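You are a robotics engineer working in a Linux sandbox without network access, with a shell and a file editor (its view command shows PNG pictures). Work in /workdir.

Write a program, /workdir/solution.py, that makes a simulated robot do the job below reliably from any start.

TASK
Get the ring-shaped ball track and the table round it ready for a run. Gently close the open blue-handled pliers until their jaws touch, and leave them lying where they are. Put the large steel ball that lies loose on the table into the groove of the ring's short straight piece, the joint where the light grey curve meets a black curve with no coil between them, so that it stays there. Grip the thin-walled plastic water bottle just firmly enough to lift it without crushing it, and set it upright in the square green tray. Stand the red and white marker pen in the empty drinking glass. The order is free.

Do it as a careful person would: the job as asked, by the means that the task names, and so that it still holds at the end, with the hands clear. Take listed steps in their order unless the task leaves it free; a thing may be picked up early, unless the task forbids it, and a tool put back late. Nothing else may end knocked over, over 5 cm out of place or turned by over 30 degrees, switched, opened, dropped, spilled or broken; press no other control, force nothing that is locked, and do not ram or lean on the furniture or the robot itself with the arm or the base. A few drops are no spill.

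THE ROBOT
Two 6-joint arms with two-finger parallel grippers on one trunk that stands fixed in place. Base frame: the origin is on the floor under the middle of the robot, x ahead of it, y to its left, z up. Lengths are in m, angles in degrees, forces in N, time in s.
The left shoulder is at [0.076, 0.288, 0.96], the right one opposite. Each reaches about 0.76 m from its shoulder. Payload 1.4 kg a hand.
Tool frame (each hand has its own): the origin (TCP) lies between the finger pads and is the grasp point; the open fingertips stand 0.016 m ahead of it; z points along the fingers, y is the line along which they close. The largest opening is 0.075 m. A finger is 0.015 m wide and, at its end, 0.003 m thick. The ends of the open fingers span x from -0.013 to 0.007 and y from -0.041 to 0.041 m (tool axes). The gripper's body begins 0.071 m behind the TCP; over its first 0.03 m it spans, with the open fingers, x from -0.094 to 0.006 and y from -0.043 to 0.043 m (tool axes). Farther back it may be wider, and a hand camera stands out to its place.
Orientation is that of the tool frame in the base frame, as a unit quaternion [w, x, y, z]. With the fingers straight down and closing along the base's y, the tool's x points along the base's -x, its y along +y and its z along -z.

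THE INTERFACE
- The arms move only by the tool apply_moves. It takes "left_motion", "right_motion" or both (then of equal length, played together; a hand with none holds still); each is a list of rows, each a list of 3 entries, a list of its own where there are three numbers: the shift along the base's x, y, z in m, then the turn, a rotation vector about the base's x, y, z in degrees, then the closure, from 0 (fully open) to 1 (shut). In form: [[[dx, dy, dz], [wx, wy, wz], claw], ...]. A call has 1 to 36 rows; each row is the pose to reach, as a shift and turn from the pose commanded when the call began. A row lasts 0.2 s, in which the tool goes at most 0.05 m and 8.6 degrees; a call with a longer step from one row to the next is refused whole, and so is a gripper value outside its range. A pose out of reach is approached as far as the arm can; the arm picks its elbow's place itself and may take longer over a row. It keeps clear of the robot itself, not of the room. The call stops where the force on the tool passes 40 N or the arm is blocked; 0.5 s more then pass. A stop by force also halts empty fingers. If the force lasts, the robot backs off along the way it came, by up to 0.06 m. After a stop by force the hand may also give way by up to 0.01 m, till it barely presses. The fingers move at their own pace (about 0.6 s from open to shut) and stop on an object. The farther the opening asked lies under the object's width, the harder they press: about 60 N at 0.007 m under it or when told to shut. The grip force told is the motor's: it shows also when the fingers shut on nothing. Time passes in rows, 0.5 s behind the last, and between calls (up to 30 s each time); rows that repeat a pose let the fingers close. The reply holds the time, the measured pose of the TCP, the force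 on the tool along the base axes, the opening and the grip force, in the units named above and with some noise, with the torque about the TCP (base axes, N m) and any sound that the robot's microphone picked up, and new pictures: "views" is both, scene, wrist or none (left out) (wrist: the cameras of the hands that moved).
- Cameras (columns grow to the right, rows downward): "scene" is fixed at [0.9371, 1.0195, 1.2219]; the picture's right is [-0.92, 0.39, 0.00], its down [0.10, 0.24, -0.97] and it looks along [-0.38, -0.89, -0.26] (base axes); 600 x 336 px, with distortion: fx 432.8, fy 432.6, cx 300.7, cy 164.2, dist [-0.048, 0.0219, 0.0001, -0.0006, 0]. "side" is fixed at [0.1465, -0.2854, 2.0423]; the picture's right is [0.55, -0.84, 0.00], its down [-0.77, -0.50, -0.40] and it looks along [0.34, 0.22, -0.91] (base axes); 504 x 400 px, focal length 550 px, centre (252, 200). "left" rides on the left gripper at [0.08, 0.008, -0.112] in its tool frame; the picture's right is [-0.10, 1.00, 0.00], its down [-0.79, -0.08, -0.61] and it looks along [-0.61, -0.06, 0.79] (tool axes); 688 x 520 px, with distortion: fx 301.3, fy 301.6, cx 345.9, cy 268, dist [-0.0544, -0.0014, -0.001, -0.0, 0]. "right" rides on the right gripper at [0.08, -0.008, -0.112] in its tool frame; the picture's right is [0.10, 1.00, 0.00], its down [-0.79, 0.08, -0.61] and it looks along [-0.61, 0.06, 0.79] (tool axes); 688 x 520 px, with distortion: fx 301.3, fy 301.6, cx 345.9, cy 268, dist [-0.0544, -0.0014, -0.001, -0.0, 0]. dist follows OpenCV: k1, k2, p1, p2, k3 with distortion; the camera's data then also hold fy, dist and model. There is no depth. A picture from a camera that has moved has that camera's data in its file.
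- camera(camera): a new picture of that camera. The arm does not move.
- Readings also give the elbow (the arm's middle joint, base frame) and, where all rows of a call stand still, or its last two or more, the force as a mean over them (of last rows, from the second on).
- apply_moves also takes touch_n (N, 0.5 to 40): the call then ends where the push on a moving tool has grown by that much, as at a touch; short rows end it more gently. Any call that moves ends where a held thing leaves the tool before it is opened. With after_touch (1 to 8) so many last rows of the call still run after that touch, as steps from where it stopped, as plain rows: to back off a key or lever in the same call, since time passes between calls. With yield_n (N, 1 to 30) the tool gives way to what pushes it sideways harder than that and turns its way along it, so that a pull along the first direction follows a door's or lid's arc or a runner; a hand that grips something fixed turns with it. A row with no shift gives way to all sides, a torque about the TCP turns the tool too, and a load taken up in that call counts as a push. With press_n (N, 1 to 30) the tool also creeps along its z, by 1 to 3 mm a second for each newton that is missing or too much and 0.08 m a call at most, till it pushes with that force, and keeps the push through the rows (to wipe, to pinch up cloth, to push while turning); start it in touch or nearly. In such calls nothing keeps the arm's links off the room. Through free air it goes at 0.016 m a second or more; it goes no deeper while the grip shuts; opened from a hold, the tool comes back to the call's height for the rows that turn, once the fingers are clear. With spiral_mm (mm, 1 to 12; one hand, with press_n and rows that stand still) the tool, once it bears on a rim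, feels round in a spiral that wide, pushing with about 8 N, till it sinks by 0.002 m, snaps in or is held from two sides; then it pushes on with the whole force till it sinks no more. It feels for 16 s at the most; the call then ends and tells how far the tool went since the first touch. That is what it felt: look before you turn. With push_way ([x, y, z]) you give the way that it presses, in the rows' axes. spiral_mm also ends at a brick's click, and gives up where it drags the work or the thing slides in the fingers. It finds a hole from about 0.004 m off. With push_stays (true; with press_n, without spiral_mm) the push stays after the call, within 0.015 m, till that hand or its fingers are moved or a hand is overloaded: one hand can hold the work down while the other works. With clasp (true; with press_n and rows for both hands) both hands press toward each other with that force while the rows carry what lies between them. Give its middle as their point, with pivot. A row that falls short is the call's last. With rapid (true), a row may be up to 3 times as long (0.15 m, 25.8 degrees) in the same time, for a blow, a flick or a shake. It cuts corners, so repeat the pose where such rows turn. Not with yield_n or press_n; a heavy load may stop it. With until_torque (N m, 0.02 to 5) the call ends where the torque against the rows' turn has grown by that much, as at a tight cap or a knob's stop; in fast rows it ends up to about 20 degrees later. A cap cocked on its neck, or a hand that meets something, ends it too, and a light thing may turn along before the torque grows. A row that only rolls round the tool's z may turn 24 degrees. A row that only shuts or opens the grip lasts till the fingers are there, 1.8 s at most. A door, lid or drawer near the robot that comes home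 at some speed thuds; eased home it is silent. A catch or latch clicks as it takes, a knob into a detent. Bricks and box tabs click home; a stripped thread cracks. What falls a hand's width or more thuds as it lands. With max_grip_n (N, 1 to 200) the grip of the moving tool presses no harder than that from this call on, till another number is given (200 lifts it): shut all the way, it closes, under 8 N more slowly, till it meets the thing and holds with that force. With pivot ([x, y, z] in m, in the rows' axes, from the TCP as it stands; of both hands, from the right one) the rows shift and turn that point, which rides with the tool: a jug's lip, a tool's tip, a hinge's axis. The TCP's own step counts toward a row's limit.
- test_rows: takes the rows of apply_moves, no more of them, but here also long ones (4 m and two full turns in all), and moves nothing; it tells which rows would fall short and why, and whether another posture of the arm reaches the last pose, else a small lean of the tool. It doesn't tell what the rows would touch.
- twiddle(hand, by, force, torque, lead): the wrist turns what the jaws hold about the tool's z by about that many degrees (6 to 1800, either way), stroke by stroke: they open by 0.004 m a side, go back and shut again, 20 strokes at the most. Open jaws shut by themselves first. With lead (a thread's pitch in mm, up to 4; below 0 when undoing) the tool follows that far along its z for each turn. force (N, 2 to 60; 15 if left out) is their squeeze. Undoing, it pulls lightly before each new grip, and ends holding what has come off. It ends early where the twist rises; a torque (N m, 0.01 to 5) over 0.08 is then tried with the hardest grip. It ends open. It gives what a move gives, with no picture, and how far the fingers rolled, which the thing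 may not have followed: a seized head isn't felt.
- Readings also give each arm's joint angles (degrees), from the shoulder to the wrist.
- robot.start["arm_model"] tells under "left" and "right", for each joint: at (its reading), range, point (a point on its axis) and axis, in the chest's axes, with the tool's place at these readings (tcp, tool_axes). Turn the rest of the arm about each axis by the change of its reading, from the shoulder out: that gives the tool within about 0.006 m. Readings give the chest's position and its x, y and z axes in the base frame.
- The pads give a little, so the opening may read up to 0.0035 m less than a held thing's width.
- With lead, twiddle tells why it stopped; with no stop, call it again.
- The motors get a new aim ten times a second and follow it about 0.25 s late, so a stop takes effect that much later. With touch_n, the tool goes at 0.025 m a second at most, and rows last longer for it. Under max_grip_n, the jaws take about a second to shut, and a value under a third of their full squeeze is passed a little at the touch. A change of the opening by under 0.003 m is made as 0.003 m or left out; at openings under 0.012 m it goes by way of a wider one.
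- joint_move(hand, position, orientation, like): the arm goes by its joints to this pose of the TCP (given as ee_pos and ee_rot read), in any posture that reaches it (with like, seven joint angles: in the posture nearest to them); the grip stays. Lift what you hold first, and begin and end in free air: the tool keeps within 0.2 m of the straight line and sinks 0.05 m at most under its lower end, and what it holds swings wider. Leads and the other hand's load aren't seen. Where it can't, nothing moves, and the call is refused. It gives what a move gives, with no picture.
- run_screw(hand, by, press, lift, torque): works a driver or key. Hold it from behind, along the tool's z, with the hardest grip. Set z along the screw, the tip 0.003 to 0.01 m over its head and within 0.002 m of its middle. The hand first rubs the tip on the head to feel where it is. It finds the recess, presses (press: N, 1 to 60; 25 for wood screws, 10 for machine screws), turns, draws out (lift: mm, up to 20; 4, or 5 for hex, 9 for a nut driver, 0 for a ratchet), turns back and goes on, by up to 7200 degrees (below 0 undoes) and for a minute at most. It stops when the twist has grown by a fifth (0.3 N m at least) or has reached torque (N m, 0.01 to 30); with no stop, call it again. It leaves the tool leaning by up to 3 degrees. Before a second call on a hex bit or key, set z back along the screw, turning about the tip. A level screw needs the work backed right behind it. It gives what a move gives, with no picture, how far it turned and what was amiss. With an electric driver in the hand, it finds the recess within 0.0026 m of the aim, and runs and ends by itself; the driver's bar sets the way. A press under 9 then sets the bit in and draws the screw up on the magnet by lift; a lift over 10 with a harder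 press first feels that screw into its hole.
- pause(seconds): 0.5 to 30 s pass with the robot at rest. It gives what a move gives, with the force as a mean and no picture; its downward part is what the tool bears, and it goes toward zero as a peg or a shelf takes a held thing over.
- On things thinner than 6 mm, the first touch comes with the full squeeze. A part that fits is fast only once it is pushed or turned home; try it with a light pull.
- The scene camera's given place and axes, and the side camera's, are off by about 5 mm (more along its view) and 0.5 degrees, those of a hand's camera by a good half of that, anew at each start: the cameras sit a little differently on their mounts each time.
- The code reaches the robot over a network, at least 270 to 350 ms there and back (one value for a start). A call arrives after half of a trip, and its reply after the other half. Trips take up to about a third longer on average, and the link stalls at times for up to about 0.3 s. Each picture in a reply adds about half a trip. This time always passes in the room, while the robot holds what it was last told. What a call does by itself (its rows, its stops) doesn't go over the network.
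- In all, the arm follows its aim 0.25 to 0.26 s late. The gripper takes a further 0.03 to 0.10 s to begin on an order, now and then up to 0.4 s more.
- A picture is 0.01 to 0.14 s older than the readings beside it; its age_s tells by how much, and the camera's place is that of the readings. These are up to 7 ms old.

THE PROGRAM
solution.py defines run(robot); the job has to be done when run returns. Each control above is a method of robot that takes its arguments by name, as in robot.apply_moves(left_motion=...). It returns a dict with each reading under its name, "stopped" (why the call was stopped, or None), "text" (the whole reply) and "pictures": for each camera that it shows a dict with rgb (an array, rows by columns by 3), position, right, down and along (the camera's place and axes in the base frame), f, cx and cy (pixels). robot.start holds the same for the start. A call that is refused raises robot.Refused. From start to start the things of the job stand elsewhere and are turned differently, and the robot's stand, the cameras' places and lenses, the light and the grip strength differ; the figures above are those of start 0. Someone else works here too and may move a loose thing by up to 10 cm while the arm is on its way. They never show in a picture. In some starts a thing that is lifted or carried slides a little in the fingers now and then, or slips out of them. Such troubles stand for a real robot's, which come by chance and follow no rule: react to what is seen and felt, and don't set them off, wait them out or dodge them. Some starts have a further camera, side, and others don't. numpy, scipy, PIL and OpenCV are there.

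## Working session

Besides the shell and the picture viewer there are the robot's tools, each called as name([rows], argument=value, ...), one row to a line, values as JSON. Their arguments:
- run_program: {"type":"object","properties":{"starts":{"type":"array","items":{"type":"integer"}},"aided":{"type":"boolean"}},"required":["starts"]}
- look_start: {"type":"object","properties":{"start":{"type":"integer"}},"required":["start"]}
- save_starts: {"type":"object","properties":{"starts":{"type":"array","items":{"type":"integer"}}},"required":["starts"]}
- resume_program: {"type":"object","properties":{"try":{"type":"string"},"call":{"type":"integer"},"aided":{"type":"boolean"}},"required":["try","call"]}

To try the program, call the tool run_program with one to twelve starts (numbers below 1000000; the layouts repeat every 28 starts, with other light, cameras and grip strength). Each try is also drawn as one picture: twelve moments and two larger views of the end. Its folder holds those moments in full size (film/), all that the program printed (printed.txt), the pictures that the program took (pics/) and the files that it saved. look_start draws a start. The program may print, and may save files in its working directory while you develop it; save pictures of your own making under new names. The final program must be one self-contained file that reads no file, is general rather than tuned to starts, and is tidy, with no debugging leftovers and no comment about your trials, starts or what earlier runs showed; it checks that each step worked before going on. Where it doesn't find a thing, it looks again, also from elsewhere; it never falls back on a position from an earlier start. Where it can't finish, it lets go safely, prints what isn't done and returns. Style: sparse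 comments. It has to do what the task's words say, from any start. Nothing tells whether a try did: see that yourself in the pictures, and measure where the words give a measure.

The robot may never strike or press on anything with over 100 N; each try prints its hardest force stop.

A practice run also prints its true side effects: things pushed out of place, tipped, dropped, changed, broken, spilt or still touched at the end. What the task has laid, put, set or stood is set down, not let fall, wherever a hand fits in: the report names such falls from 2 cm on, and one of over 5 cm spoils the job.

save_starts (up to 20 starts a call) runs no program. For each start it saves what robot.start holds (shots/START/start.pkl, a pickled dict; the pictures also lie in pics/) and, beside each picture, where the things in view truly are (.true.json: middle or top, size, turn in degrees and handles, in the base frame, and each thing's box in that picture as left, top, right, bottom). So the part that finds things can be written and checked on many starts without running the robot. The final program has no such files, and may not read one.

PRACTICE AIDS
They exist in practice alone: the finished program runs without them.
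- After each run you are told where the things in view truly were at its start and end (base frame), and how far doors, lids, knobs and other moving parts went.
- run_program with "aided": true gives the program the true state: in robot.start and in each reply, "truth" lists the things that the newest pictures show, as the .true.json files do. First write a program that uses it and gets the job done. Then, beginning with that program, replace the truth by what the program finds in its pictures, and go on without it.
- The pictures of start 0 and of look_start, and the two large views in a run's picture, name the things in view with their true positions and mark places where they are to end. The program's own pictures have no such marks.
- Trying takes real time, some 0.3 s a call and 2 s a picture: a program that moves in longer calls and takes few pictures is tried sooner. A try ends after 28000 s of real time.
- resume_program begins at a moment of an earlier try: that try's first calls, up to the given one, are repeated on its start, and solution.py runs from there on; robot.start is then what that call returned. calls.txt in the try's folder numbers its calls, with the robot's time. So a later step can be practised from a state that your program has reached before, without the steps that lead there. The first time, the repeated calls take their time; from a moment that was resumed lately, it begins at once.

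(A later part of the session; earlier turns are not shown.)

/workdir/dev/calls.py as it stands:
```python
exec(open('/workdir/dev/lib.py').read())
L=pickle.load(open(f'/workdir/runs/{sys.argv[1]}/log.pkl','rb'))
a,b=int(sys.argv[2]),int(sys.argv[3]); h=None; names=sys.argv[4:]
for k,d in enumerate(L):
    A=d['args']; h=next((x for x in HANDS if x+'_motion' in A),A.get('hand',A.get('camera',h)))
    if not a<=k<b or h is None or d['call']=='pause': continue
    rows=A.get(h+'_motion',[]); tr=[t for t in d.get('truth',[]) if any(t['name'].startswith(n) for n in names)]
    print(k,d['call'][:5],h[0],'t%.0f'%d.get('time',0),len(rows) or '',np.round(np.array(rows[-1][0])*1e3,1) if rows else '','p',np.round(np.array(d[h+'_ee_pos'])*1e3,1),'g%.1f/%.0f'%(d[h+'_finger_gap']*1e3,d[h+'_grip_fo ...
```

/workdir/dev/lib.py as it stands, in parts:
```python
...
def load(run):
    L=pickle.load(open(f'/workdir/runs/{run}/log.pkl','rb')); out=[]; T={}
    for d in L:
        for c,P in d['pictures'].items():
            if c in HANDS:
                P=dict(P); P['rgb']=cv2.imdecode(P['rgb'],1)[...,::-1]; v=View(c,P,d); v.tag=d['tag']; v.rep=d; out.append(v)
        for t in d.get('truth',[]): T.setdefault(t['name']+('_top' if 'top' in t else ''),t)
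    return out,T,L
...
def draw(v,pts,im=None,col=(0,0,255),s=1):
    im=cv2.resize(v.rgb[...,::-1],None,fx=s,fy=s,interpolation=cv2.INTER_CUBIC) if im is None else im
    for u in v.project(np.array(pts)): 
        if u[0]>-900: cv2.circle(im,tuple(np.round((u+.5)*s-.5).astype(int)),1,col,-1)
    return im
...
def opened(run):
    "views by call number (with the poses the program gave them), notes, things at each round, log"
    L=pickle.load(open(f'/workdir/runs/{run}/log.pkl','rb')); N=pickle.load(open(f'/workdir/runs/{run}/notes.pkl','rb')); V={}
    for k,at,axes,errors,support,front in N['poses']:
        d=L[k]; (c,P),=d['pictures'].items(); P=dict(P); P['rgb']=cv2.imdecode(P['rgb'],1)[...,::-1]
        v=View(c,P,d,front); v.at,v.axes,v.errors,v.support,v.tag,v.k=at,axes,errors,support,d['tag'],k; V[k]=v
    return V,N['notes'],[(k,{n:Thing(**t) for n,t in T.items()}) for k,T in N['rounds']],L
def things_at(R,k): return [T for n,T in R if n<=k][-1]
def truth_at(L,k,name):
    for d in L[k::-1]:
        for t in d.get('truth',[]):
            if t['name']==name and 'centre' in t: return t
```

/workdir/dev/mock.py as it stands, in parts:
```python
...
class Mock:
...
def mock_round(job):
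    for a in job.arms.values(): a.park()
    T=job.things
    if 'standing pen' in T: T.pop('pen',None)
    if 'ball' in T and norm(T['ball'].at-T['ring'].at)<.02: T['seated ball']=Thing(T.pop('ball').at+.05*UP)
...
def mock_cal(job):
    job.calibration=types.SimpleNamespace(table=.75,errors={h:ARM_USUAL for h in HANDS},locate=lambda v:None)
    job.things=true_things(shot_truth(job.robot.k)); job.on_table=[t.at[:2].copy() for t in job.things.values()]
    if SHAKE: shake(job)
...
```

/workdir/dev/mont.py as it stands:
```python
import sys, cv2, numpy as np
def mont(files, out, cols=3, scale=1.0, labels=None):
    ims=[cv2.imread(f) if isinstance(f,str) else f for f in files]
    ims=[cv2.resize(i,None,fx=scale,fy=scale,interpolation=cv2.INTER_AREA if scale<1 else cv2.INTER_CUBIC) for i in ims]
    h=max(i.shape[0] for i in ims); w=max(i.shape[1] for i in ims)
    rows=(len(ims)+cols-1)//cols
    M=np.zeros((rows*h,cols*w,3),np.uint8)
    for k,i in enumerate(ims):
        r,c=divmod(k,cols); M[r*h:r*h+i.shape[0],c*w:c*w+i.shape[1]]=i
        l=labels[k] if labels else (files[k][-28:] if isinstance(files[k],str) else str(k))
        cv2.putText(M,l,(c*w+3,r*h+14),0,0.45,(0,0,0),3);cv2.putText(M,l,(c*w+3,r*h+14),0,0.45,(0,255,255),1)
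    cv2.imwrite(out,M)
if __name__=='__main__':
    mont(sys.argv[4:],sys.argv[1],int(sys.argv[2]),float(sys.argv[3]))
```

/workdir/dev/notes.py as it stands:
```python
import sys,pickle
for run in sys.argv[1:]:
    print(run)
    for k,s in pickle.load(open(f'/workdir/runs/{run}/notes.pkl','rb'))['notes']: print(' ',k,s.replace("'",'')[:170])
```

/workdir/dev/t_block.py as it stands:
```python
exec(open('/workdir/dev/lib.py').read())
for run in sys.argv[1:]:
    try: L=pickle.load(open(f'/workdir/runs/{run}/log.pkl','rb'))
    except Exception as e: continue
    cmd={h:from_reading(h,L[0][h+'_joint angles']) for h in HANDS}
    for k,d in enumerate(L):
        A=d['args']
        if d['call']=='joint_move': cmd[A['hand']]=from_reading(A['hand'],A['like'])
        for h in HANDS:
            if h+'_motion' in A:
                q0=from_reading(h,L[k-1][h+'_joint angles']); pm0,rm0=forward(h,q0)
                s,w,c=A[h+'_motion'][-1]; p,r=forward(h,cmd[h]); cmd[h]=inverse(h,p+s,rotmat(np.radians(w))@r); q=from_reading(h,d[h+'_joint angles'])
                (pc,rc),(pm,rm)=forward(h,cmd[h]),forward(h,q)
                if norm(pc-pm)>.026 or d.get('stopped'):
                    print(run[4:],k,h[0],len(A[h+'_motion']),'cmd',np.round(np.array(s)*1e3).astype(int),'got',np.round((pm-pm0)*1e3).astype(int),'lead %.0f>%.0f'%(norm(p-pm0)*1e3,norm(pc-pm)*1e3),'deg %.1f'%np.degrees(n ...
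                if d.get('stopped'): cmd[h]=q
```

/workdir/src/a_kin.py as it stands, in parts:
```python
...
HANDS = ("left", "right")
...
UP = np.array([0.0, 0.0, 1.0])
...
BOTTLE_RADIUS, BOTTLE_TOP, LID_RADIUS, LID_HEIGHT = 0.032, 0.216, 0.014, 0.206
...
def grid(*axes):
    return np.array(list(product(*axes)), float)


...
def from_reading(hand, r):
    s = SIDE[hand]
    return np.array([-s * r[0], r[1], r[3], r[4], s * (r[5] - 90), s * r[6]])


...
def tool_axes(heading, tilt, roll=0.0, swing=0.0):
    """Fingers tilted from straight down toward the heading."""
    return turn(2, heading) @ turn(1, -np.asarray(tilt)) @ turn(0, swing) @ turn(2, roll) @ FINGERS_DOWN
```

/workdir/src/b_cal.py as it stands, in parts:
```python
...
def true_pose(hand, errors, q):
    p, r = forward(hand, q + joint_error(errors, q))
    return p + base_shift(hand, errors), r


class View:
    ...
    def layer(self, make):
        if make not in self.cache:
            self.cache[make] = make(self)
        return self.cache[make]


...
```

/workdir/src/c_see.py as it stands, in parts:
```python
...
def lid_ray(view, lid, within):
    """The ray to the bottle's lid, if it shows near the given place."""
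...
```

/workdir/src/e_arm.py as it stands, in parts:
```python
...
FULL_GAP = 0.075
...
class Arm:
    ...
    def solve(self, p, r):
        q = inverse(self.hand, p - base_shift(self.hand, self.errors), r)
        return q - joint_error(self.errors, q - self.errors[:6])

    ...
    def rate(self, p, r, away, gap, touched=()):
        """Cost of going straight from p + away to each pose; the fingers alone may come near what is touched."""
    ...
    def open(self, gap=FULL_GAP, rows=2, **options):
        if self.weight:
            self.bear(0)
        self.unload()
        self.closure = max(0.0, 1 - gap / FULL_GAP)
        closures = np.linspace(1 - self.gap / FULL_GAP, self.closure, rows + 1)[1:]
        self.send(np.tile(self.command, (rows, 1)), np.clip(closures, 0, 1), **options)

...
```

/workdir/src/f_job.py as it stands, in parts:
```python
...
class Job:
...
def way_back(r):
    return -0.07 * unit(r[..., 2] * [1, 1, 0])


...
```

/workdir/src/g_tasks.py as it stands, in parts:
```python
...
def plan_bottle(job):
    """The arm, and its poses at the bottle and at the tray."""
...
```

```bash
cd /workdir; sed -i "s/'dt %.1f'%(d\['time'\]-L\[k-1\].get('time',0))/'F',np.round(d[h+'_wrist_force'],1),'|F| %.1f'%norm(np.array(d[h+'_wrist_force'])),'T',np.round(d[h+'_wrist_torque'],2)/; s/>.026 or/>.022 or/" dev/t_block.py; OMP_NUM_THREADS=1 python3 dev/t_block.py 011_start1 012_start2 012_start4 012_start5 015_start112 015_start115 015_start119 015_start122 015_start126 015_start133 | sed 's/cmd \[[^]]*\] //' | cut -c1-150
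```

```text
start1 95 r 4 got [14 17  4] lead 14>30 deg 5.4 F [1.4 0.8 5.5] |F| 5.7 T [-0.01  0.13  0.08] 
start1 265 r 12 got [-8 -2  4] lead 9>46 deg 5.9 F [ 4.6  0.  -5.4] |F| 7.1 T [ 0.05 -0.03  0.06] 
start1 267 r 5 got [ 2  0 26] lead 46>50 deg 6.9 F [-2.4 -0.5 -3.7] |F| 4.4 T [ 0.02 -0.06 -0.01] 
start1 269 r 5 got [4 3 5] lead 50>28 deg 5.3 F [-9.9  0.3 -0.1] |F| 9.9 T [ 0.01 -0.01 -0.02] 
start1 273 r 15 got [-93  14 -16] lead 27>35 deg 6.0 F [ 5.5  0.4 -4.7] |F| 7.2 T [ 0.    0.1  -0.07] 
start1 277 r 5 got [ 4  1 12] lead 13>26 deg 4.9 F [ 2.1 -0.2 -6. ] |F| 6.4 T [-0.05  0.07 -0.02] 
start2 159 r 12 got [1 0 1] lead 7>35 deg 5.5 F [-1.6  0.  -2.8] |F| 3.2 T [ 0.03 -0.07 -0.02] 
start2 160 r 9 got [-2 -1 35] lead 35>39 deg 5.7 F [ 1.   0.  -5.8] |F| 5.9 T [-0.01 -0.12 -0.08] 
start2 162 r 17 got [-139   45   -2] lead 39>30 deg 5.8 F [ 2.9  0.  -5.1] |F| 5.9 T [-0.02  0.1  -0.04] 
start2 226 r 6 got [0 0 1] lead 15>25 deg 4.6 F [8.2 8.7 0.8] |F| 12.0 T [-0.12  0.03  0.02] 
start2 228 r 4 got [0 2 1] lead 23>26 deg 5.2 F [1.9 0.9 2.5] |F| 3.3 T [-0.04 -0.07 -0.11] 
start2 230 r 4 got [ 0  0 -1] lead 26>34 deg 6.1 F [2.2 2.3 4.3] |F| 5.3 T [ 0.   -0.03  0.02] 
start4 165 r 12 got [1 0 1] lead 9>29 deg 4.7 F [-4.5 -2.2 -1. ] |F| 5.1 T [ 0.03  0.   -0.05] 
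start4 166 r 11 got [-3 -2 27] lead 29>56 deg 6.9 F [ 3.6  0.8 -5.7] |F| 6.8 T [ 0.04 -0.06 -0.03] 
start4 168 r 3 got [ 1  1 13] lead 56>59 deg 7.8 F [11.3  5.4 -5.5] |F| 13.7 T [-0.11  0.13 -0.03] 
start4 171 r 21 got [-143 -122  -10] lead 59>40 deg 6.5 F [ 4.4  2.2 -2.5] |F| 5.5 T [ 0.01  0.12 -0.02] 
start4 175 r 7 got [ -1   1 -14] lead 40>25 deg 5.2 F [ 0.  -0.9  0.4] |F| 1.0 T [0.   0.12 0.04] 
start4 177 r 5 got [3 0 6] lead 26>46 deg 7.4 F [-1.2  0.  -5.5] |F| 5.6 T [ 0.04  0.04 -0.02] 
start4 179 r 13 got [  2   1 -25] lead 46>24 deg 4.7 F [-4.2 -0.9  0.7] |F| 4.4 T [0.   0.05 0.01] 
start4 181 r 4 got [ 1 -2  1] lead 23>23 deg 3.9 F [ 1.4  0.3 -3.2] |F| 3.5 T [-0.07  0.05  0.  ] 
start4 237 r 4 got [0 0 0] lead 16>23 deg 3.1 F [-2.3 -2.1  3.5] |F| 4.7 T [-0.08  0.02  0.02] 
start4 239 r 3 got [0 1 0] lead 23>26 deg 3.8 F [-5.7 -5.   3.1] |F| 8.2 T [ 0.03 -0.08 -0.06] 
start4 241 r 3 got [0 0 0] lead 26>33 deg 4.4 F [1.6 2.2 2.5] |F| 3.7 T [-0.07  0.06  0.04] 
start5 149 r 12 got [1 0 2] lead 2>36 deg 5.2 F [ 9.3  1.2 -4.9] |F| 10.6 T [ 0.04 -0.05 -0.03] 
start5 150 r 9 got [ 5  1 61] lead 36>16 deg 0.9 F [7.  2.5 0.3] |F| 7.4 T [-0.03  0.11 -0.11] in row 8 (the held thing left the 
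start112 217 r 12 got [1 0 2] lead 9>25 deg 4.3 F [ 0.9 -0.6 -2.2] |F| 2.5 T [ 0.02 -0.04  0.02] 
start112 218 r 12 got [ 4  0 55] lead 25>27 deg 1.8 F [ 0.4 -0.4  0.8] |F| 1.0 T [ 0.    0.04 -0.02] in row 10  the held thing left the
start112 272 r 12 got [1 0 3] lead 11>22 deg 3.6 F [-1.7  0.5 -3.4] |F| 3.8 T [ 0.03 -0.15  0.03] 
start112 273 r 12 got [-2  0 30] lead 22>53 deg 6.8 F [ 0.2 -0.5 -4.6] |F| 4.6 T [-0.02 -0.08  0.02] 
start112 275 r 3 got [ 1 -2  7] lead 53>53 deg 7.1 F [ 4.2  0.5 -4.7] |F| 6.3 T [0.01 0.03 0.02] 
start112 279 r 17 got [-139   53   -8] lead 51>39 deg 6.2 F [ 8.   0.8 -6.4] |F| 10.3 T [-0.1   0.06  0.07] 
start112 282 r 6 got [ 0  1 -9] lead 39>22 deg 4.7 F [0.7 0.2 0.2] |F| 0.8 T [-0.05  0.05  0.03] 
start112 284 r 8 got [  2   1 -23] lead 22>22 deg 4.4 F [-3.5 -1.1  0.6] |F| 3.7 T [-0.06 -0.01  0.06] 
start115 217 r 12 got [2 0 1] lead 11>28 deg 4.3 F [ 9.7  1.6 -0.3] |F| 9.8 T [0.04 0.09 0.01] in row 12  the arm was blocked; th
start115 219 r 6 got [-8 -2  4] lead 0>45 deg 5.3 F [ 9.9  2.1 -4.9] |F| 11.2 T [-0.01 -0.05 -0.01] 
start115 222 r 3 got [1 0 1] lead 21>29 deg 3.7 F [10.8  1.6 -2.6] |F| 11.2 T [-0.02  0.13  0.  ] 
start115 224 r 3 got [-1  0 -4] lead 28>33 deg 3.8 F [3.  0.8 0. ] |F| 3.1 T [-0.01  0.05  0.02] in row 3 (the arm was blocked; the
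start115 276 r 12 got [-1  1  2] lead 9>28 deg 4.4 F [-12.4  -4.2  -0.1] |F| 13.1 T [ 0.04 -0.12  0.06] 
start115 277 r 12 got [-5 -3  6] lead 28>82 deg 11.3 F [ 2.5  0.6 -1.4] |F| 2.9 T [ 0.07 -0.02 -0.04] in row 12  the arm was blocked; th
start115 279 r 9 got [ 3  0 18] lead 0>51 deg 7.0 F [ 2.1  1.3 -0.7] |F| 2.6 T [ 0.   -0.04  0.02] in row 9 (the arm was blocked; the
start115 284 r 14 got [-282  -60  177] lead 15>26 deg 4.7 F [4.7 1.5 3.9] |F| 6.3 T [-0.04 -0.05 -0.02] 
start115 286 r 2 got [ -5   1 -10] lead 22>23 deg 4.4 F [-2.   1.4 -1.7] |F| 3.0 T [ 0.02  0.   -0.03] 
start115 402 r 6 got [  0  21 -24] lead 5>22 deg 2.6 F [-2.1 -0.1 -0.6] |F| 2.2 T [-0.33  0.42 -0.06] in row 6 (the force on the tool pa
start115 445 r 6 got [ -1  20 -39] lead 5>35 deg 3.5 F [-0.9 -0.3 -2.1] |F| 2.3 T [-0.05  0.12 -0.04] in row 6 (the force on the tool pa
start115 451 r 14 got [-299  -69   51] lead 21>25 deg 3.5 F [-2.   0.2 -3.1] |F| 3.7 T [ 0.07 -0.09  0.04] 
start115 452 r 3 got [-6  1  2] lead 25>26 deg 3.5 F [ 3.3 -1.   3. ] |F| 4.6 T [-0.01 -0.02  0.  ] 
start115 454 r 3 got [ -1  -3 -33] lead 26>28 deg 3.2 F [0.6 1.1 1.2] |F| 1.7 T [-0.01  0.04 -0.04] 
start115 500 r 7 got [ -3  19 -44] lead 2>31 deg 3.6 F [-1.1  0.7 -1.9] |F| 2.3 T [-0.06  0.22 -0.09] in row 7 (the force on the tool pa
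start115 506 r 14 got [-299  -70   53] lead 20>24 deg 3.5 F [ 3.  -1.   1.9] |F| 3.7 T [0.05 0.02 0.06] 
start115 507 r 2 got [-5  1  1] lead 24>23 deg 3.8 F [ 5.3 -1.3  3.1] |F| 6.3 T [0.01 0.06 0.03] 
start115 509 r 3 got [ -2   0 -24] lead 23>28 deg 3.7 F [ 1.6 -1.7  3.2] |F| 4.0 T [-0.02  0.12  0.06] 
start115 555 r 6 got [  1  17 -23] lead 9>22 deg 2.2 F [ 7.1  0.5 -2.8] |F| 7.6 T [0.   0.08 0.02] in row 6 (the force on the tool pa
start119 208 r 12 got [1 1 1] lead 8>30 deg 4.0 F [-3.6 -0.8 -2.6] |F| 4.5 T [ 0.03 -0.08  0.05] 
start119 209 r 11 got [-4 -1 24] lead 30>59 deg 7.1 F [-3.  -0.9 -5.2] |F| 6.1 T [ 0.01 -0.06  0.01] 
start119 211 r 4 got [ 3  1 17] lead 57>58 deg 7.4 F [-7.3 -2.1 -3.9] |F| 8.5 T [ 0.   -0.03  0.04] 
start119 215 r 23 got [-214   -7  -10] lead 56>36 deg 6.3 F [ 3.7  0.2 -4. ] |F| 5.5 T [-0.04  0.05  0.08] 
start119 218 r 6 got [  0   0 -11] lead 35>22 deg 4.9 F [0.6 0.6 0.8] |F| 1.2 T [-0.04  0.05  0.01] 
start119 391 l 3 got [ 0 -1 24] lead 7>26 deg 2.8 F [ 1.1 -0.3 -3. ] |F| 3.2 T [0.08 0.03 0.04] 
start122 205 r 11 got [-2  0 34] lead 16>35 deg 5.3 F [ 0.3 -0.1 -5. ] |F| 5.0 T [ 0.   -0.05  0.03] 
start122 207 r 2 got [ 1  1 11] lead 35>30 deg 4.7 F [ 8.4  0.4 -4.2] |F| 9.4 T [-0.02  0.04 -0.01] 
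start122 211 r 14 got [-101  -65  -11] lead 30>23 deg 4.3 F [ 4.5 -0.3 -4.6] |F| 6.4 T [0.02 0.09 0.02] 
start122 216 r 4 got [4 0 3] lead 13>26 deg 5.0 F [ 0.4  1.3 -5.3] |F| 5.5 T [0.03 0.01 0.01] 
start126 201 r 12 got [ 1 -1  4] lead 7>36 deg 5.5 F [ 9.9  0.7 -5.6] |F| 11.4 T [0.01 0.12 0.03] 
start126 202 r 8 got [-2  0 23] lead 36>50 deg 6.2 F [-1.7 -0.3 -5.7] |F| 6.0 T [ 0.   -0.09 -0.01] 
start126 204 r 3 got [ 1  0 14] lead 49>50 deg 6.7 F [ 2.6 -0.6 -7. ] |F| 7.5 T [ 0.01 -0.1  -0.01] 
start126 208 r 19 got [-168   10   -5] lead 50>33 deg 5.6 F [ 4.3  0.1 -5.3] |F| 6.8 T [0.   0.05 0.03] 
start126 277 l 2 got [0 0 0] lead 21>23 deg 2.5 F [ 2.1 -3.7  5.7] |F| 7.1 T [-0.01  0.04  0.01] 
start126 279 l 2 got [ 0 -1  0] lead 23>25 deg 3.0 F [-3.6  4.4  6. ] |F| 8.3 T [0.09 0.07 0.01] 
start126 281 l 4 got [0 1 0] lead 25>25 deg 2.9 F [-1.4  1.9  6.1] |F| 6.5 T [ 0.    0.03 -0.01] 
start126 282 l 4 got [0 0 0] lead 25>25 deg 2.9 F [-1.1  1.6  6.4] |F| 6.7 T [-0.01  0.01 -0.03] 
start133 88 r 2 got [-1  0  0] lead 7>7 deg 0.5 F [-1.3  0.1  0.6] |F| 1.4 T [ 0.01 -0.01  0.01] in row 2 (the held thing left the 
start133 198 r 12 got [0 1 2] lead 9>31 deg 4.7 F [-11.2  -5.8  -0.6] |F| 12.6 T [ 0.06 -0.08 -0.02] 
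start133 199 r 11 got [-2 -2 30] lead 31>56 deg 6.9 F [-4.2 -1.6 -4.3] |F| 6.2 T [ 0.04 -0.13 -0.04] 
start133 202 r 3 got [0 1 6] lead 55>58 deg 7.6 F [-9.8 -4.6 -2.8] |F| 11.2 T [-0.08  0.1  -0.02] 
start133 207 r 14 got [-79 -82  -8] lead 57>45 deg 6.9 F [ 7.4  1.9 -4.9] |F| 9.1 T [ 0.01  0.06 -0.05] 
start133 208 r 14 got [-85 -82  -2] lead 45>37 deg 6.9 F [ 4.7  1.6 -5.2] |F| 7.2 T [ 0.    0.14 -0.06] 
start133 211 r 3 got [ 0 -2  7] lead 37>38 deg 5.8 F [ 0.7  0.8 -5.4] |F| 5.5 T [-0.03 -0.05  0.  ] 
```

```bash
cd /workdir
cat dev/truth.py; cat > dev/t_elbow.py <<'E'
import sys; args=sys.argv[1:]; sys.argv=sys.argv[:1]; __name__='x'
exec(open('/workdir/dev/mock.py').read())
cheapest=_ch
for n in map(int,args or range(28)):
    M=Mock(n); M.k=n; job=Job(M); mock_cal(job); mock_round(job)
    arm,p,r,p1,r1=plan_bottle(job); b=job.things['bottle'].at
    heading, tilt, height, depth = grid(range(-90, 91, 5), (70, 75, 80), (0.1, 0.112), (-0.008, 0, 0.006)).T
    R = tool_axes(heading, tilt); P = b + height[:, None] * UP - depth[:, None] * R[..., 2]
    c=arm.rate(P,R,way_back(R),FULL_GAP,['bottle']); Q=arm.solve(P,R)
    print(n,arm.hand[0],b[:2].round(2),'tray',job.things['tray'].at[:2].round(2),'q',arm.solve(p,r).round(0),'at tray',arm.solve(p1,r1).round(0)[1:5],'best elbow %.0f'%np.nanmax(np.where(np.isfinite(c),Q[:,2],0)))
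E
OMP_NUM_THREADS=1 python3 dev/t_elbow.py
```

```text
def shot_truth(n):
    T={}
    for f in sorted(glob.glob(f'/workdir/shots/{n}/pics/*.true.json')):
        for t in json.load(open(f))['things']: T.setdefault(t['name']+('_top' if 'top' in t else ''),t)
    return T
def true_things(T,table=.75):
    def xy(n,k): return np.r_[T[n][k][:2],table]
    out={}
    def put(name,f):
        try: out[name]=f()
        except KeyError: pass
    put('ring',lambda:Thing(xy('straight track groove_top','top'),T['straight track groove_top']['yaw']))
    put('tray',lambda:Thing(xy('pin tray_top','top'),T['pin tray_top']['yaw']))
    put('bottle',lambda:Thing(xy('water bottle','centre')))
    put('glass',lambda:Thing(xy('rinsing glass','centre')))
    put('pen',lambda:Thing(xy('marker pen','centre'),T['marker pen']['yaw']))
    put('pliers',lambda:Thing(xy('pliers handle','pivot'),-32.5,opening=T['pliers handle']['now']))
    put('ball',lambda:Thing(xy('large steel ball','centre')))
    return out
0 r [ 0.74 -0.22] tray [ 0.6  -0.16] q [  1.  61.  75. -37.  23.   4.] at tray [ 41. 120. -62.  15.] best elbow 82
1 r [ 0.74 -0.23] tray [ 0.57 -0.2 ] q [ -2.  63.  71. -33.  36.   7.] at tray [ 38. 127. -64.  33.] best elbow 84
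2 r [ 0.67 -0.21] tray [ 0.53 -0.16] q [ -2.  54.  91. -41.  46.  11.] at tray [ 36. 132. -65.  40.] best elbow 106
3 r [ 0.8  -0.12] tray [ 0.64 -0.2 ] q [12. 81. 30. -7.  8.  2.] at tray [ 41. 112. -48.  13.] best elbow 41
4 r [ 0.75 -0.04] tray [ 0.6  -0.16] q [ 24.  75.  46. -22. -19.  -3.] at tray [ 41. 120. -62. -13.] best elbow 55
5 r [ 0.75 -0.1 ] tray [ 0.57 -0.13] q [ 10.  72.  53. -24.  30.   6.] at tray [ 40. 123. -62.  29.] best elbow 66
6 r [ 0.75 -0.08] tray [ 0.64 -0.2 ] q [ 17.  67.  59. -22.   3.   1.] at tray [ 41. 112. -48.  13.] best elbow 64
7 r [ 0.78 -0.12] tray [ 0.57 -0.13] q [  7.  81.  35. -15.  32.   6.] at tray [ 40. 123. -62.  29.] best elbow 56
8 r [ 0.69 -0.02] tray [ 0.57 -0.13] q [12. 83. 27.  0. 61. 19.] at tray [ 45. 105. -36.  65.] best elbow 78
9 r [ 0.72 -0.1 ] tray [ 0.53 -0.16] q [  9.  65.  68. -31.  35.   7.] at tray [ 36. 132. -65.  40.] best elbow 81
10 r [ 0.63 -0.1 ] tray [ 0.53 -0.16] q [  5.  59.  75. -18.  68.  25.] at tray [ 39. 119. -45.  64.] best elbow 109
11 r [ 0.77 -0.15] tray [ 0.6  -0.16] q [ 3. 83. 29. -9. 46. 11.] at tray [ 45. 109. -50.  47.] best elbow 65
12 r [ 0.74 -0.1 ] tray [ 0.64 -0.2 ] q [ 21.  67.  65. -32. -20.  -4.] at tray [ 44. 113. -58.  -7.] best elbow 71
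13 r [ 0.78 -0.2 ] tray [ 0.6  -0.16] q [  3.  70.  57. -27.  21.   4.] at tray [ 41. 120. -62.  15.] best elbow 65
14 r [ 0.74 -0.14] tray [ 0.57 -0.13] q [  6.  66.  66. -31.  33.   7.] at tray [ 40. 123. -62.  29.] best elbow 78
15 r [ 0.72 -0.13] tray [ 0.57 -0.13] q [  7.  63.  71. -34.  32.   6.] at tray [ 40. 123. -62.  29.] best elbow 82
16 l [0.75 0.02] tray [ 0.57 -0.13] q [-17.  83.  26.  -4. -22.  -6.] at tray [ 54.  85. -36.   0.] best elbow 46
17 r [ 0.81 -0.18] tray [ 0.6  -0.16] q [  5.  82.  32. -14.  19.   4.] at tray [ 40. 121. -62.  15.] best elbow 40
18 r [ 0.74 -0.13] tray [ 0.6  -0.16] q [ 3. 80. 34. -7. 56. 15.] at tray [ 47. 102. -41.  58.] best elbow 76
19 r [ 0.77 -0.15] tray [ 0.57 -0.2 ] q [  4.  76.  44. -19.  35.   7.] at tray [ 39. 125. -61.  39.] best elbow 63
20 r [ 0.72 -0.03] tray [ 0.6  -0.16] q [ 16.  69.  54. -17.  28.   8.] at tray [ 41. 111. -43.  40.] best elbow 68
21 r [0.77 0.  ] tray [ 0.6  -0.16] q [ 24.  88.  21. -10.  -4.  -1.] at tray [ 40. 122. -63.   8.] best elbow 22
22 r [ 0.8  -0.26] tray [ 0.6  -0.23] q [ -3.  81.  33. -15.  27.   5.] at tray [ 40. 121. -62.  25.] best elbow 51
23 r [ 0.81 -0.23] tray [ 0.6  -0.23] q [ -1.  85.  26. -10.  31.   6.] at tray [ 40. 121. -60.  32.] best elbow 47
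24 r [ 0.79 -0.21] tray [ 0.57 -0.2 ] q [ -0.  79.  39. -16.  35.   7.] at tray [ 38. 127. -64.  33.] best elbow 60
25 r [ 0.77 -0.25] tray [ 0.64 -0.2 ] q [ -2.  69.  58. -28.  26.   5.] at tray [ 45. 111. -56.  20.] best elbow 69
26 r [ 0.75 -0.1 ] tray [ 0.53 -0.16] q [  7.  82.  31. -10.  47.  11.] at tray [ 37. 126. -57.  53.] best elbow 67
27 r [ 0.75 -0.07] tray [ 0.6  -0.16] q [ 24.  70.  53. -17. -23.  -6.] at tray [ 38. 118. -51. -19.] best elbow 64
```

```bash
cd /workdir; python3 dev/notes.py 015_start133 | cut -c1-150 | head -14; OMP_NUM_THREADS=1 python3 dev/calls.py 015_start133 192 226 water "pin tray" lid | cut -c1-260; OMP_NUM_THREADS=1 python3 - <<'E'
import pickle
L=pickle.load(open('runs/015_start133/log.pkl','rb'))
for t in L[199]['truth']:
    if t['name'] in('water bottle','lid'): print(t)
E
```

```text
015_start133
  51 support 965 table 0.7494 [[-0.2, -0.2, 0.4, -0.4, -0.7, 2.3], [0.3, 0.0, 0.3, 2.9, -1.8, 0.2]]
  73 round {ring: 0.78, tray: 0.58, bottle: 0.52, glass: 0.74, pen: 0.74, pliers: 0.62, ball: 0.77} open 24
  73 > close_pliers
  89 close the pliers: the right arm stopped: stopped in row 2 (right hand): the held thing left the tool; the commanded pose is now the measured one
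  116 round {ring: 0.79, tray: 0.58, bottle: 0.52, glass: 0.74, pen: 0.74, pliers: 0.66, ball: 0.77} open -2
  116 > seat_ball
  176 round {ring: 0.79, tray: 0.58, bottle: 0.52, glass: 0.73, pen: 0.75, pliers: 0.64, seated b: 0.95} open -2
  176 > move_bottle
  211    bottle_slid True
  255 round {ring: 0.78, tray: 0.34, bottle: 0.74, glass: 0.74, pen: 0.75, pliers: 0.64, seated b: 0.95} open -2
  255 > stand_pen
  260 stand the pen in the glass: no pen at the known place
  289 round {ring: 0.78, tray: 0.34, bottle: 0.73, glass: 0.73, pen: 0.75, pliers: 0.65, seated b: 0.95} open -2
193 camer l t0   p [ 312.9   39.2 1127.4] g74.5/0 F [ 0 -1 -2]  [([0.772, 0.001, 0.856], 0), ([0.601, -0.163, 0.752], -135.0), ([0.772, 0.001, 0.96], 0), ([0.601, -0.163, 0.76], 0)] 
194 apply r t477 5 [18.6  8.1  4. ] p [755.7  -0.4 883.1] g75.0/0 F [-11  -5   2]  [([0.772, 0.001, 0.856], 0), ([0.601, -0.163, 0.752], -135.0), ([0.772, 0.001, 0.96], 0), ([0.601, -0.163, 0.76], 0)] 
196 apply r t482 4 [0. 0. 0.] p [757.2  -1.  886.5] g62.9/9 F [-5 -1  0]  [([0.772, 0.003, 0.857], 1), ([0.601, -0.163, 0.752], -135.0), ([0.771, 0.004, 0.96], 1), ([0.601, -0.163, 0.76], 0)] 
197 apply r t483 4 [0. 0. 0.] p [757.2  -1.  886.6] g62.9/8 F [-5 -1  1]  [([0.772, 0.003, 0.857], 1), ([0.601, -0.163, 0.752], -135.0), ([0.771, 0.004, 0.96], 1), ([0.601, -0.163, 0.76], 0)] 
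198 apply r t486 12 [ 6.2  2.7 41.1] p [757.4  -1.1 888.7] g62.9/9 F [-11  -6  -1]  [([0.772, 0.002, 0.857], 0), ([0.601, -0.163, 0.752], -135.0), ([0.772, 0.003, 0.96], 0), ([0.601, -0.163, 0.76], 0)] 
199 apply r t490 11 [-1.6 -0.7 55.6] p [756.1  -3.1 919.2] g62.9/9 F [-4 -2 -4]  [([0.77, 0.001, 0.885], 1), ([0.601, -0.163, 0.752], -135.0), ([0.771, 0.002, 0.989], 1), ([0.601, -0.163, 0.76], 0)] 
202 apply r t494 3 [-0.3  2.3  8.8] p [755.7  -1.3 925.5] g62.9/9 F [-10  -5  -3]  [([0.77, 0.001, 0.892], 1), ([0.601, -0.163, 0.752], -135.0), ([0.771, 0.003, 0.995], 1), ([0.601, -0.163, 0.76], 0)] 
206 camer l t0   p [ 312.8   38.9 1128.5] g74.5/0 F [ 0  0 -1]  [([0.77, 0.001, 0.893], 1), ([0.601, -0.163, 0.752], -135.0), ([0.771, 0.003, 0.996], 1), ([0.601, -0.163, 0.76], 0)] 
207 apply r t503 14 [-79.9 -84.2 -19.7] p [676.  -82.5 918.1] g62.7/9 F [ 7  2 -5]  [([0.692, -0.076, 0.886], 2), ([0.601, -0.163, 0.752], -135.0), ([0.694, -0.074, 0.99], 2), ([0.601, -0.163, 0.76], 0)] 
208 apply r t507 14 [-83.  -83.1  -9.6] p [ 591.2 -165.2  917.7] g62.7/8 F [ 5  2 -5]  [([0.608, -0.158, 0.888], 2), ([0.601, -0.163, 0.752], -135.0), ([0.611, -0.157, 0.991], 2), ([0.601, -0.163, 0.76], 0)] 
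210 camer l t0   p [ 312.6   38.6 1128.8] g74.5/0 F [ 1 -2  0]  [([0.608, -0.158, 0.888], 2), ([0.601, -0.163, 0.752], -135.0), ([0.611, -0.157, 0.991], 2), ([0.601, -0.163, 0.76], 0)] 
211 apply r t511 3 [0.9 0.1 6.8] p [ 590.2 -166.3  923.2] g62.7/9 F [ 1  1 -5]  [([0.607, -0.159, 0.894], 1), ([0.601, -0.163, 0.752], -135.0), ([0.609, -0.158, 0.997], 1), ([0.601, -0.163, 0.76], 0)] 
214 camer l t0   p [ 312.6   38.6 1128.9] g74.5/0 F [ 1 -1  2]  [([0.607, -0.159, 0.894], 1), ([0.601, -0.163, 0.752], -135.0), ([0.61, -0.158, 0.997], 1), ([0.601, -0.163, 0.76], 0)] 
215 apply r t520 22 [ -6.6  -4.4 -21.2] p [ 586.4 -168.1  923.9] g62.7/9 F [-6  0 -1]  [([0.605, -0.153, 0.902], 8), ([0.601, -0.163, 0.752], -135.0), ([0.598, -0.165, 1.004], 8), ([0.601, -0.163, 0.76], 0)] 
217 camer l t0   p [ 312.5   38.6 1128.9] g74.5/0 F [ 1 -1  0]  [([0.605, -0.153, 0.902], 8), ([0.601, -0.163, 0.752], -135.0), ([0.598, -0.165, 1.005], 8), ([0.601, -0.163, 0.76], 0)] 
218 apply r t524 4 [  0.3   4.5 -13.9] p [ 587.2 -166.7  908.7] g62.7/8 F [-8  0  1]  [([0.606, -0.153, 0.887], 7), ([0.601, -0.163, 0.752], -135.0), ([0.599, -0.164, 0.99], 7), ([0.601, -0.163, 0.76], 0)] 
220 apply r t528 8 [  0.9  -3.9 -27.8] p [ 588.6 -168.1  890.5] g62.7/8 F [-5  1  1]  [([0.608, -0.152, 0.87], 9), ([0.607, -0.161, 0.752], -136.0), ([0.596, -0.164, 0.972], 9), ([0.607, -0.161, 0.76], 0)] 
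222 apply r t531 5 [-2.1  2.1 -9.9] p [ 588.5 -166.7  889.5] g62.7/9 F [-4  0  3]  [([0.608, -0.153, 0.87], 9), ([0.607, -0.161, 0.752], -136.0), ([0.596, -0.164, 0.972], 9), ([0.607, -0.161, 0.76], 0)] 
224 apply r t536 12 [ -5.9   0.3 -17.8] p [ 589.1 -166.9  886.7] g62.7/9 F [ 0 -1  3]  [([0.609, -0.153, 0.868], 11), ([0.609, -0.159, 0.759], -136.0), ([0.596, -0.168, 0.969], 11), ([0.61, -0.158, 0.767], 8)] 
{'name': 'water bottle', 'centre': [0.77, 0.001, 0.885], 'size': [0.064, 0.064, 0.213], 'yaw': 172.0, 'tilt': 1, 'foot_top_z': [0.778, 0.993]}
{'name': 'lid', 'centre': [0.771, 0.002, 0.989], 'size': [0.032, 0.032, 0.013], 'yaw': 172.0, 'tilt': 1, 'foot_top_z': [0.982, 0.996]}
```

```bash
cd /workdir; cat > dev/t_lid.py <<'E'
exec(open('/workdir/dev/lib.py').read())
for run in sys.argv[1:]:
    V,N,R,L=opened(run); E,table,_=pickle.load(open(f'/workdir/runs/{run}/cal.pkl','rb'))
    held=None; own={}
    for k,d in enumerate(L):
        if d['tag']!='move_bottle': held=None; continue
        if k in V: own[V[k].hand]=V[k].errors
        h=next((h for h in HANDS if d[h+'_grip_force']>4 and .055<d[h+'_finger_gap']<.066),None)
        if not h: held=None; continue
        q=from_reading(h,d[h+'_joint angles']); T=things_at(R,k); tb=truth_at(L,k,'water bottle'); tl=truth_at(L,k,'lid')
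        if held is None:
            held={}; off=T['bottle'].at+LID_HEIGHT*UP-tl['centre']
            for n,e in (('local',own[h]),('global',E[h])):
                p,r=true_pose(h,e,q); lid=r.T@(T['bottle'].at+LID_HEIGHT*UP-p); print(run,n,'lid in tool',lid.round(4)); lid[1]=0; held[n]=lid
        if k in V and V[k].hand!=h:
            v=V[k]; out=[]
            for n,e in (('local',own[h]),('global',E[h])):
                p,r=true_pose(h,e,q); lid=p+r@held[n]; ray=lid_ray(v,lid,.06)
                if ray is None: out.append('none'); continue
                miss=(np.eye(3)-np.outer(ray,ray))@(v.at-lid)
                out.append('%s miss %s vs truth %s'%(n,(miss*1e3).round(0),((lid-off-tl['centre'])*1e3).round(0)))
            print(' ',k,'tilt',tb['tilt'],'ray',ray.round(2),'tool z',r[:,2].round(2),*out)
E
OMP_NUM_THREADS=1 python3 dev/t_lid.py 015_start112 015_start119 015_start122 015_start126 015_start133
```

```text
015_start112 local lid in tool [-0.0888 -0.0029 -0.0168]
015_start112 global lid in tool [-0.0896 -0.0034 -0.0174]
015_start112 local lid in tool [-0.0935 -0.0032 -0.0165]
015_start112 global lid in tool [-0.0941 -0.0037 -0.0177]
  278 tilt 0 ray [ 0.78 -0.53 -0.33] tool z [ 0.89  0.41 -0.17] local miss [-1.  1. -4.] vs truth [-0.  1.  3.] global miss [-1.  1. -4.] vs truth [-0.  1.  3.]
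  281 tilt 1 ray [ 0.52 -0.62 -0.59] tool z [ 0.89  0.41 -0.19] local miss [-3. -0. -2.] vs truth [-0.  2.  6.] global miss [-3. -0. -2.] vs truth [-0.  3.  6.]
015_start119 local lid in tool [-0.0923 -0.0032 -0.0169]
015_start119 global lid in tool [-0.0921 -0.0053 -0.0156]
  214 tilt 1 ray [ 0.9  -0.14 -0.4 ] tool z [ 0.86  0.49 -0.16] local miss [-1.  1. -2.] vs truth [-1.  2.  2.] global miss [-1. -0. -2.] vs truth [-2.  4.  2.]
  217 tilt 2 ray [ 0.64 -0.29 -0.72] tool z [ 0.85  0.49 -0.19] local miss [-1.  2. -2.] vs truth [-4.  0.  7.] global miss [-1.  0. -1.] vs truth [-5.  2.  7.]
015_start122 local lid in tool [-0.093  -0.0044 -0.0165]
015_start122 global lid in tool [-0.093  -0.0044 -0.0165]
  210 tilt 0 ray [ 0.97  0.13 -0.22] tool z [ 0.26  0.95 -0.16] local miss [ 1. -5.  2.] vs truth [-3.  2.  1.] global miss [ 1. -5.  2.] vs truth [-3.  2.  1.]
  213 tilt 1 ray [ 0.91 -0.13 -0.39] tool z [ 0.42  0.89 -0.18] local miss [-1.  1. -2.] vs truth [-3. -1.  3.] global miss [-1.  1. -2.] vs truth [-3. -1.  3.]
015_start126 local lid in tool [-0.0915 -0.0032 -0.0171]
015_start126 global lid in tool [-0.0909 -0.0049 -0.016 ]
  207 tilt 0 ray [ 0.83 -0.53 -0.15] tool z [ 0.7   0.7  -0.17] local miss [-0. -0. -2.] vs truth [-1.  1.  2.] global miss [-1. -1. -1.] vs truth [-3.  3.  2.]
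  210 tilt 1 ray [ 0.61 -0.76 -0.23] tool z [ 0.69  0.7  -0.18] local miss [ 0.  1. -3.] vs truth [-4.  1.  4.] global miss [ 1.  1. -3.] vs truth [-5.  2.  4.]
015_start133 local lid in tool [-0.0901  0.0037 -0.0163]
015_start133 global lid in tool [-0.0898  0.0039 -0.0147]Traceback (most recent call last):
  File "/workdir/dev/t_lid.py", line 22, in <module>
    print(' ',k,'tilt',tb['tilt'],'ray',ray.round(2),'tool z',r[:,2].round(2),*out)
                                        ^^^^^^^^^
AttributeError: 'NoneType' object has no attribute 'round'
```

```bash
cd /workdir; sed -i "s/'ray',ray.round(2)/'ray',ray if ray is None else ray.round(2)/" dev/t_lid.py; OMP_NUM_THREADS=1 python3 dev/t_lid.py 015_start133 | tail -4; OMP_NUM_THREADS=1 python3 - <<'E'
exec(open('/workdir/dev/lib.py').read())
V,N,R,L=opened('015_start133'); ims=[]
for k in (206,210):
    v=V[k]; im=draw(v,[truth_at(L,k,'lid')['centre']]); y=(v.layer(yellow)*255).astype(np.uint8)
    ims.append(np.hstack([im,cv2.cvtColor(y,cv2.COLOR_GRAY2BGR)]))
cv2.imwrite('/tmp/a.png',np.vstack(ims))
E
```

```text
  206 tilt 1 ray None tool z [ 0.92  0.34 -0.17] none none
  210 tilt 2 ray [ 0.78 -0.55 -0.29] tool z [ 0.85  0.49 -0.18] local miss [ 6. 10. -5.] vs truth [-3. -5.  8.] global miss [ 6. 10. -5.] vs truth [-3. -5.  8.]
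  214 tilt 1 ray [ 0.78 -0.56 -0.28] tool z [ 0.85  0.49 -0.18] local miss [ 5. 10. -6.] vs truth [-3. -5.  8.] global miss [ 5. 10. -6.] vs truth [-3. -5.  8.]
  217 tilt 8 ray [ 0.77 -0.58 -0.27] tool z [ 0.5   0.86 -0.03] local miss [ 7. 10. -3.] vs truth [ 3. -8.  4.] global miss [ 7. 10. -3.] vs truth [ 2. -8.  4.]
```

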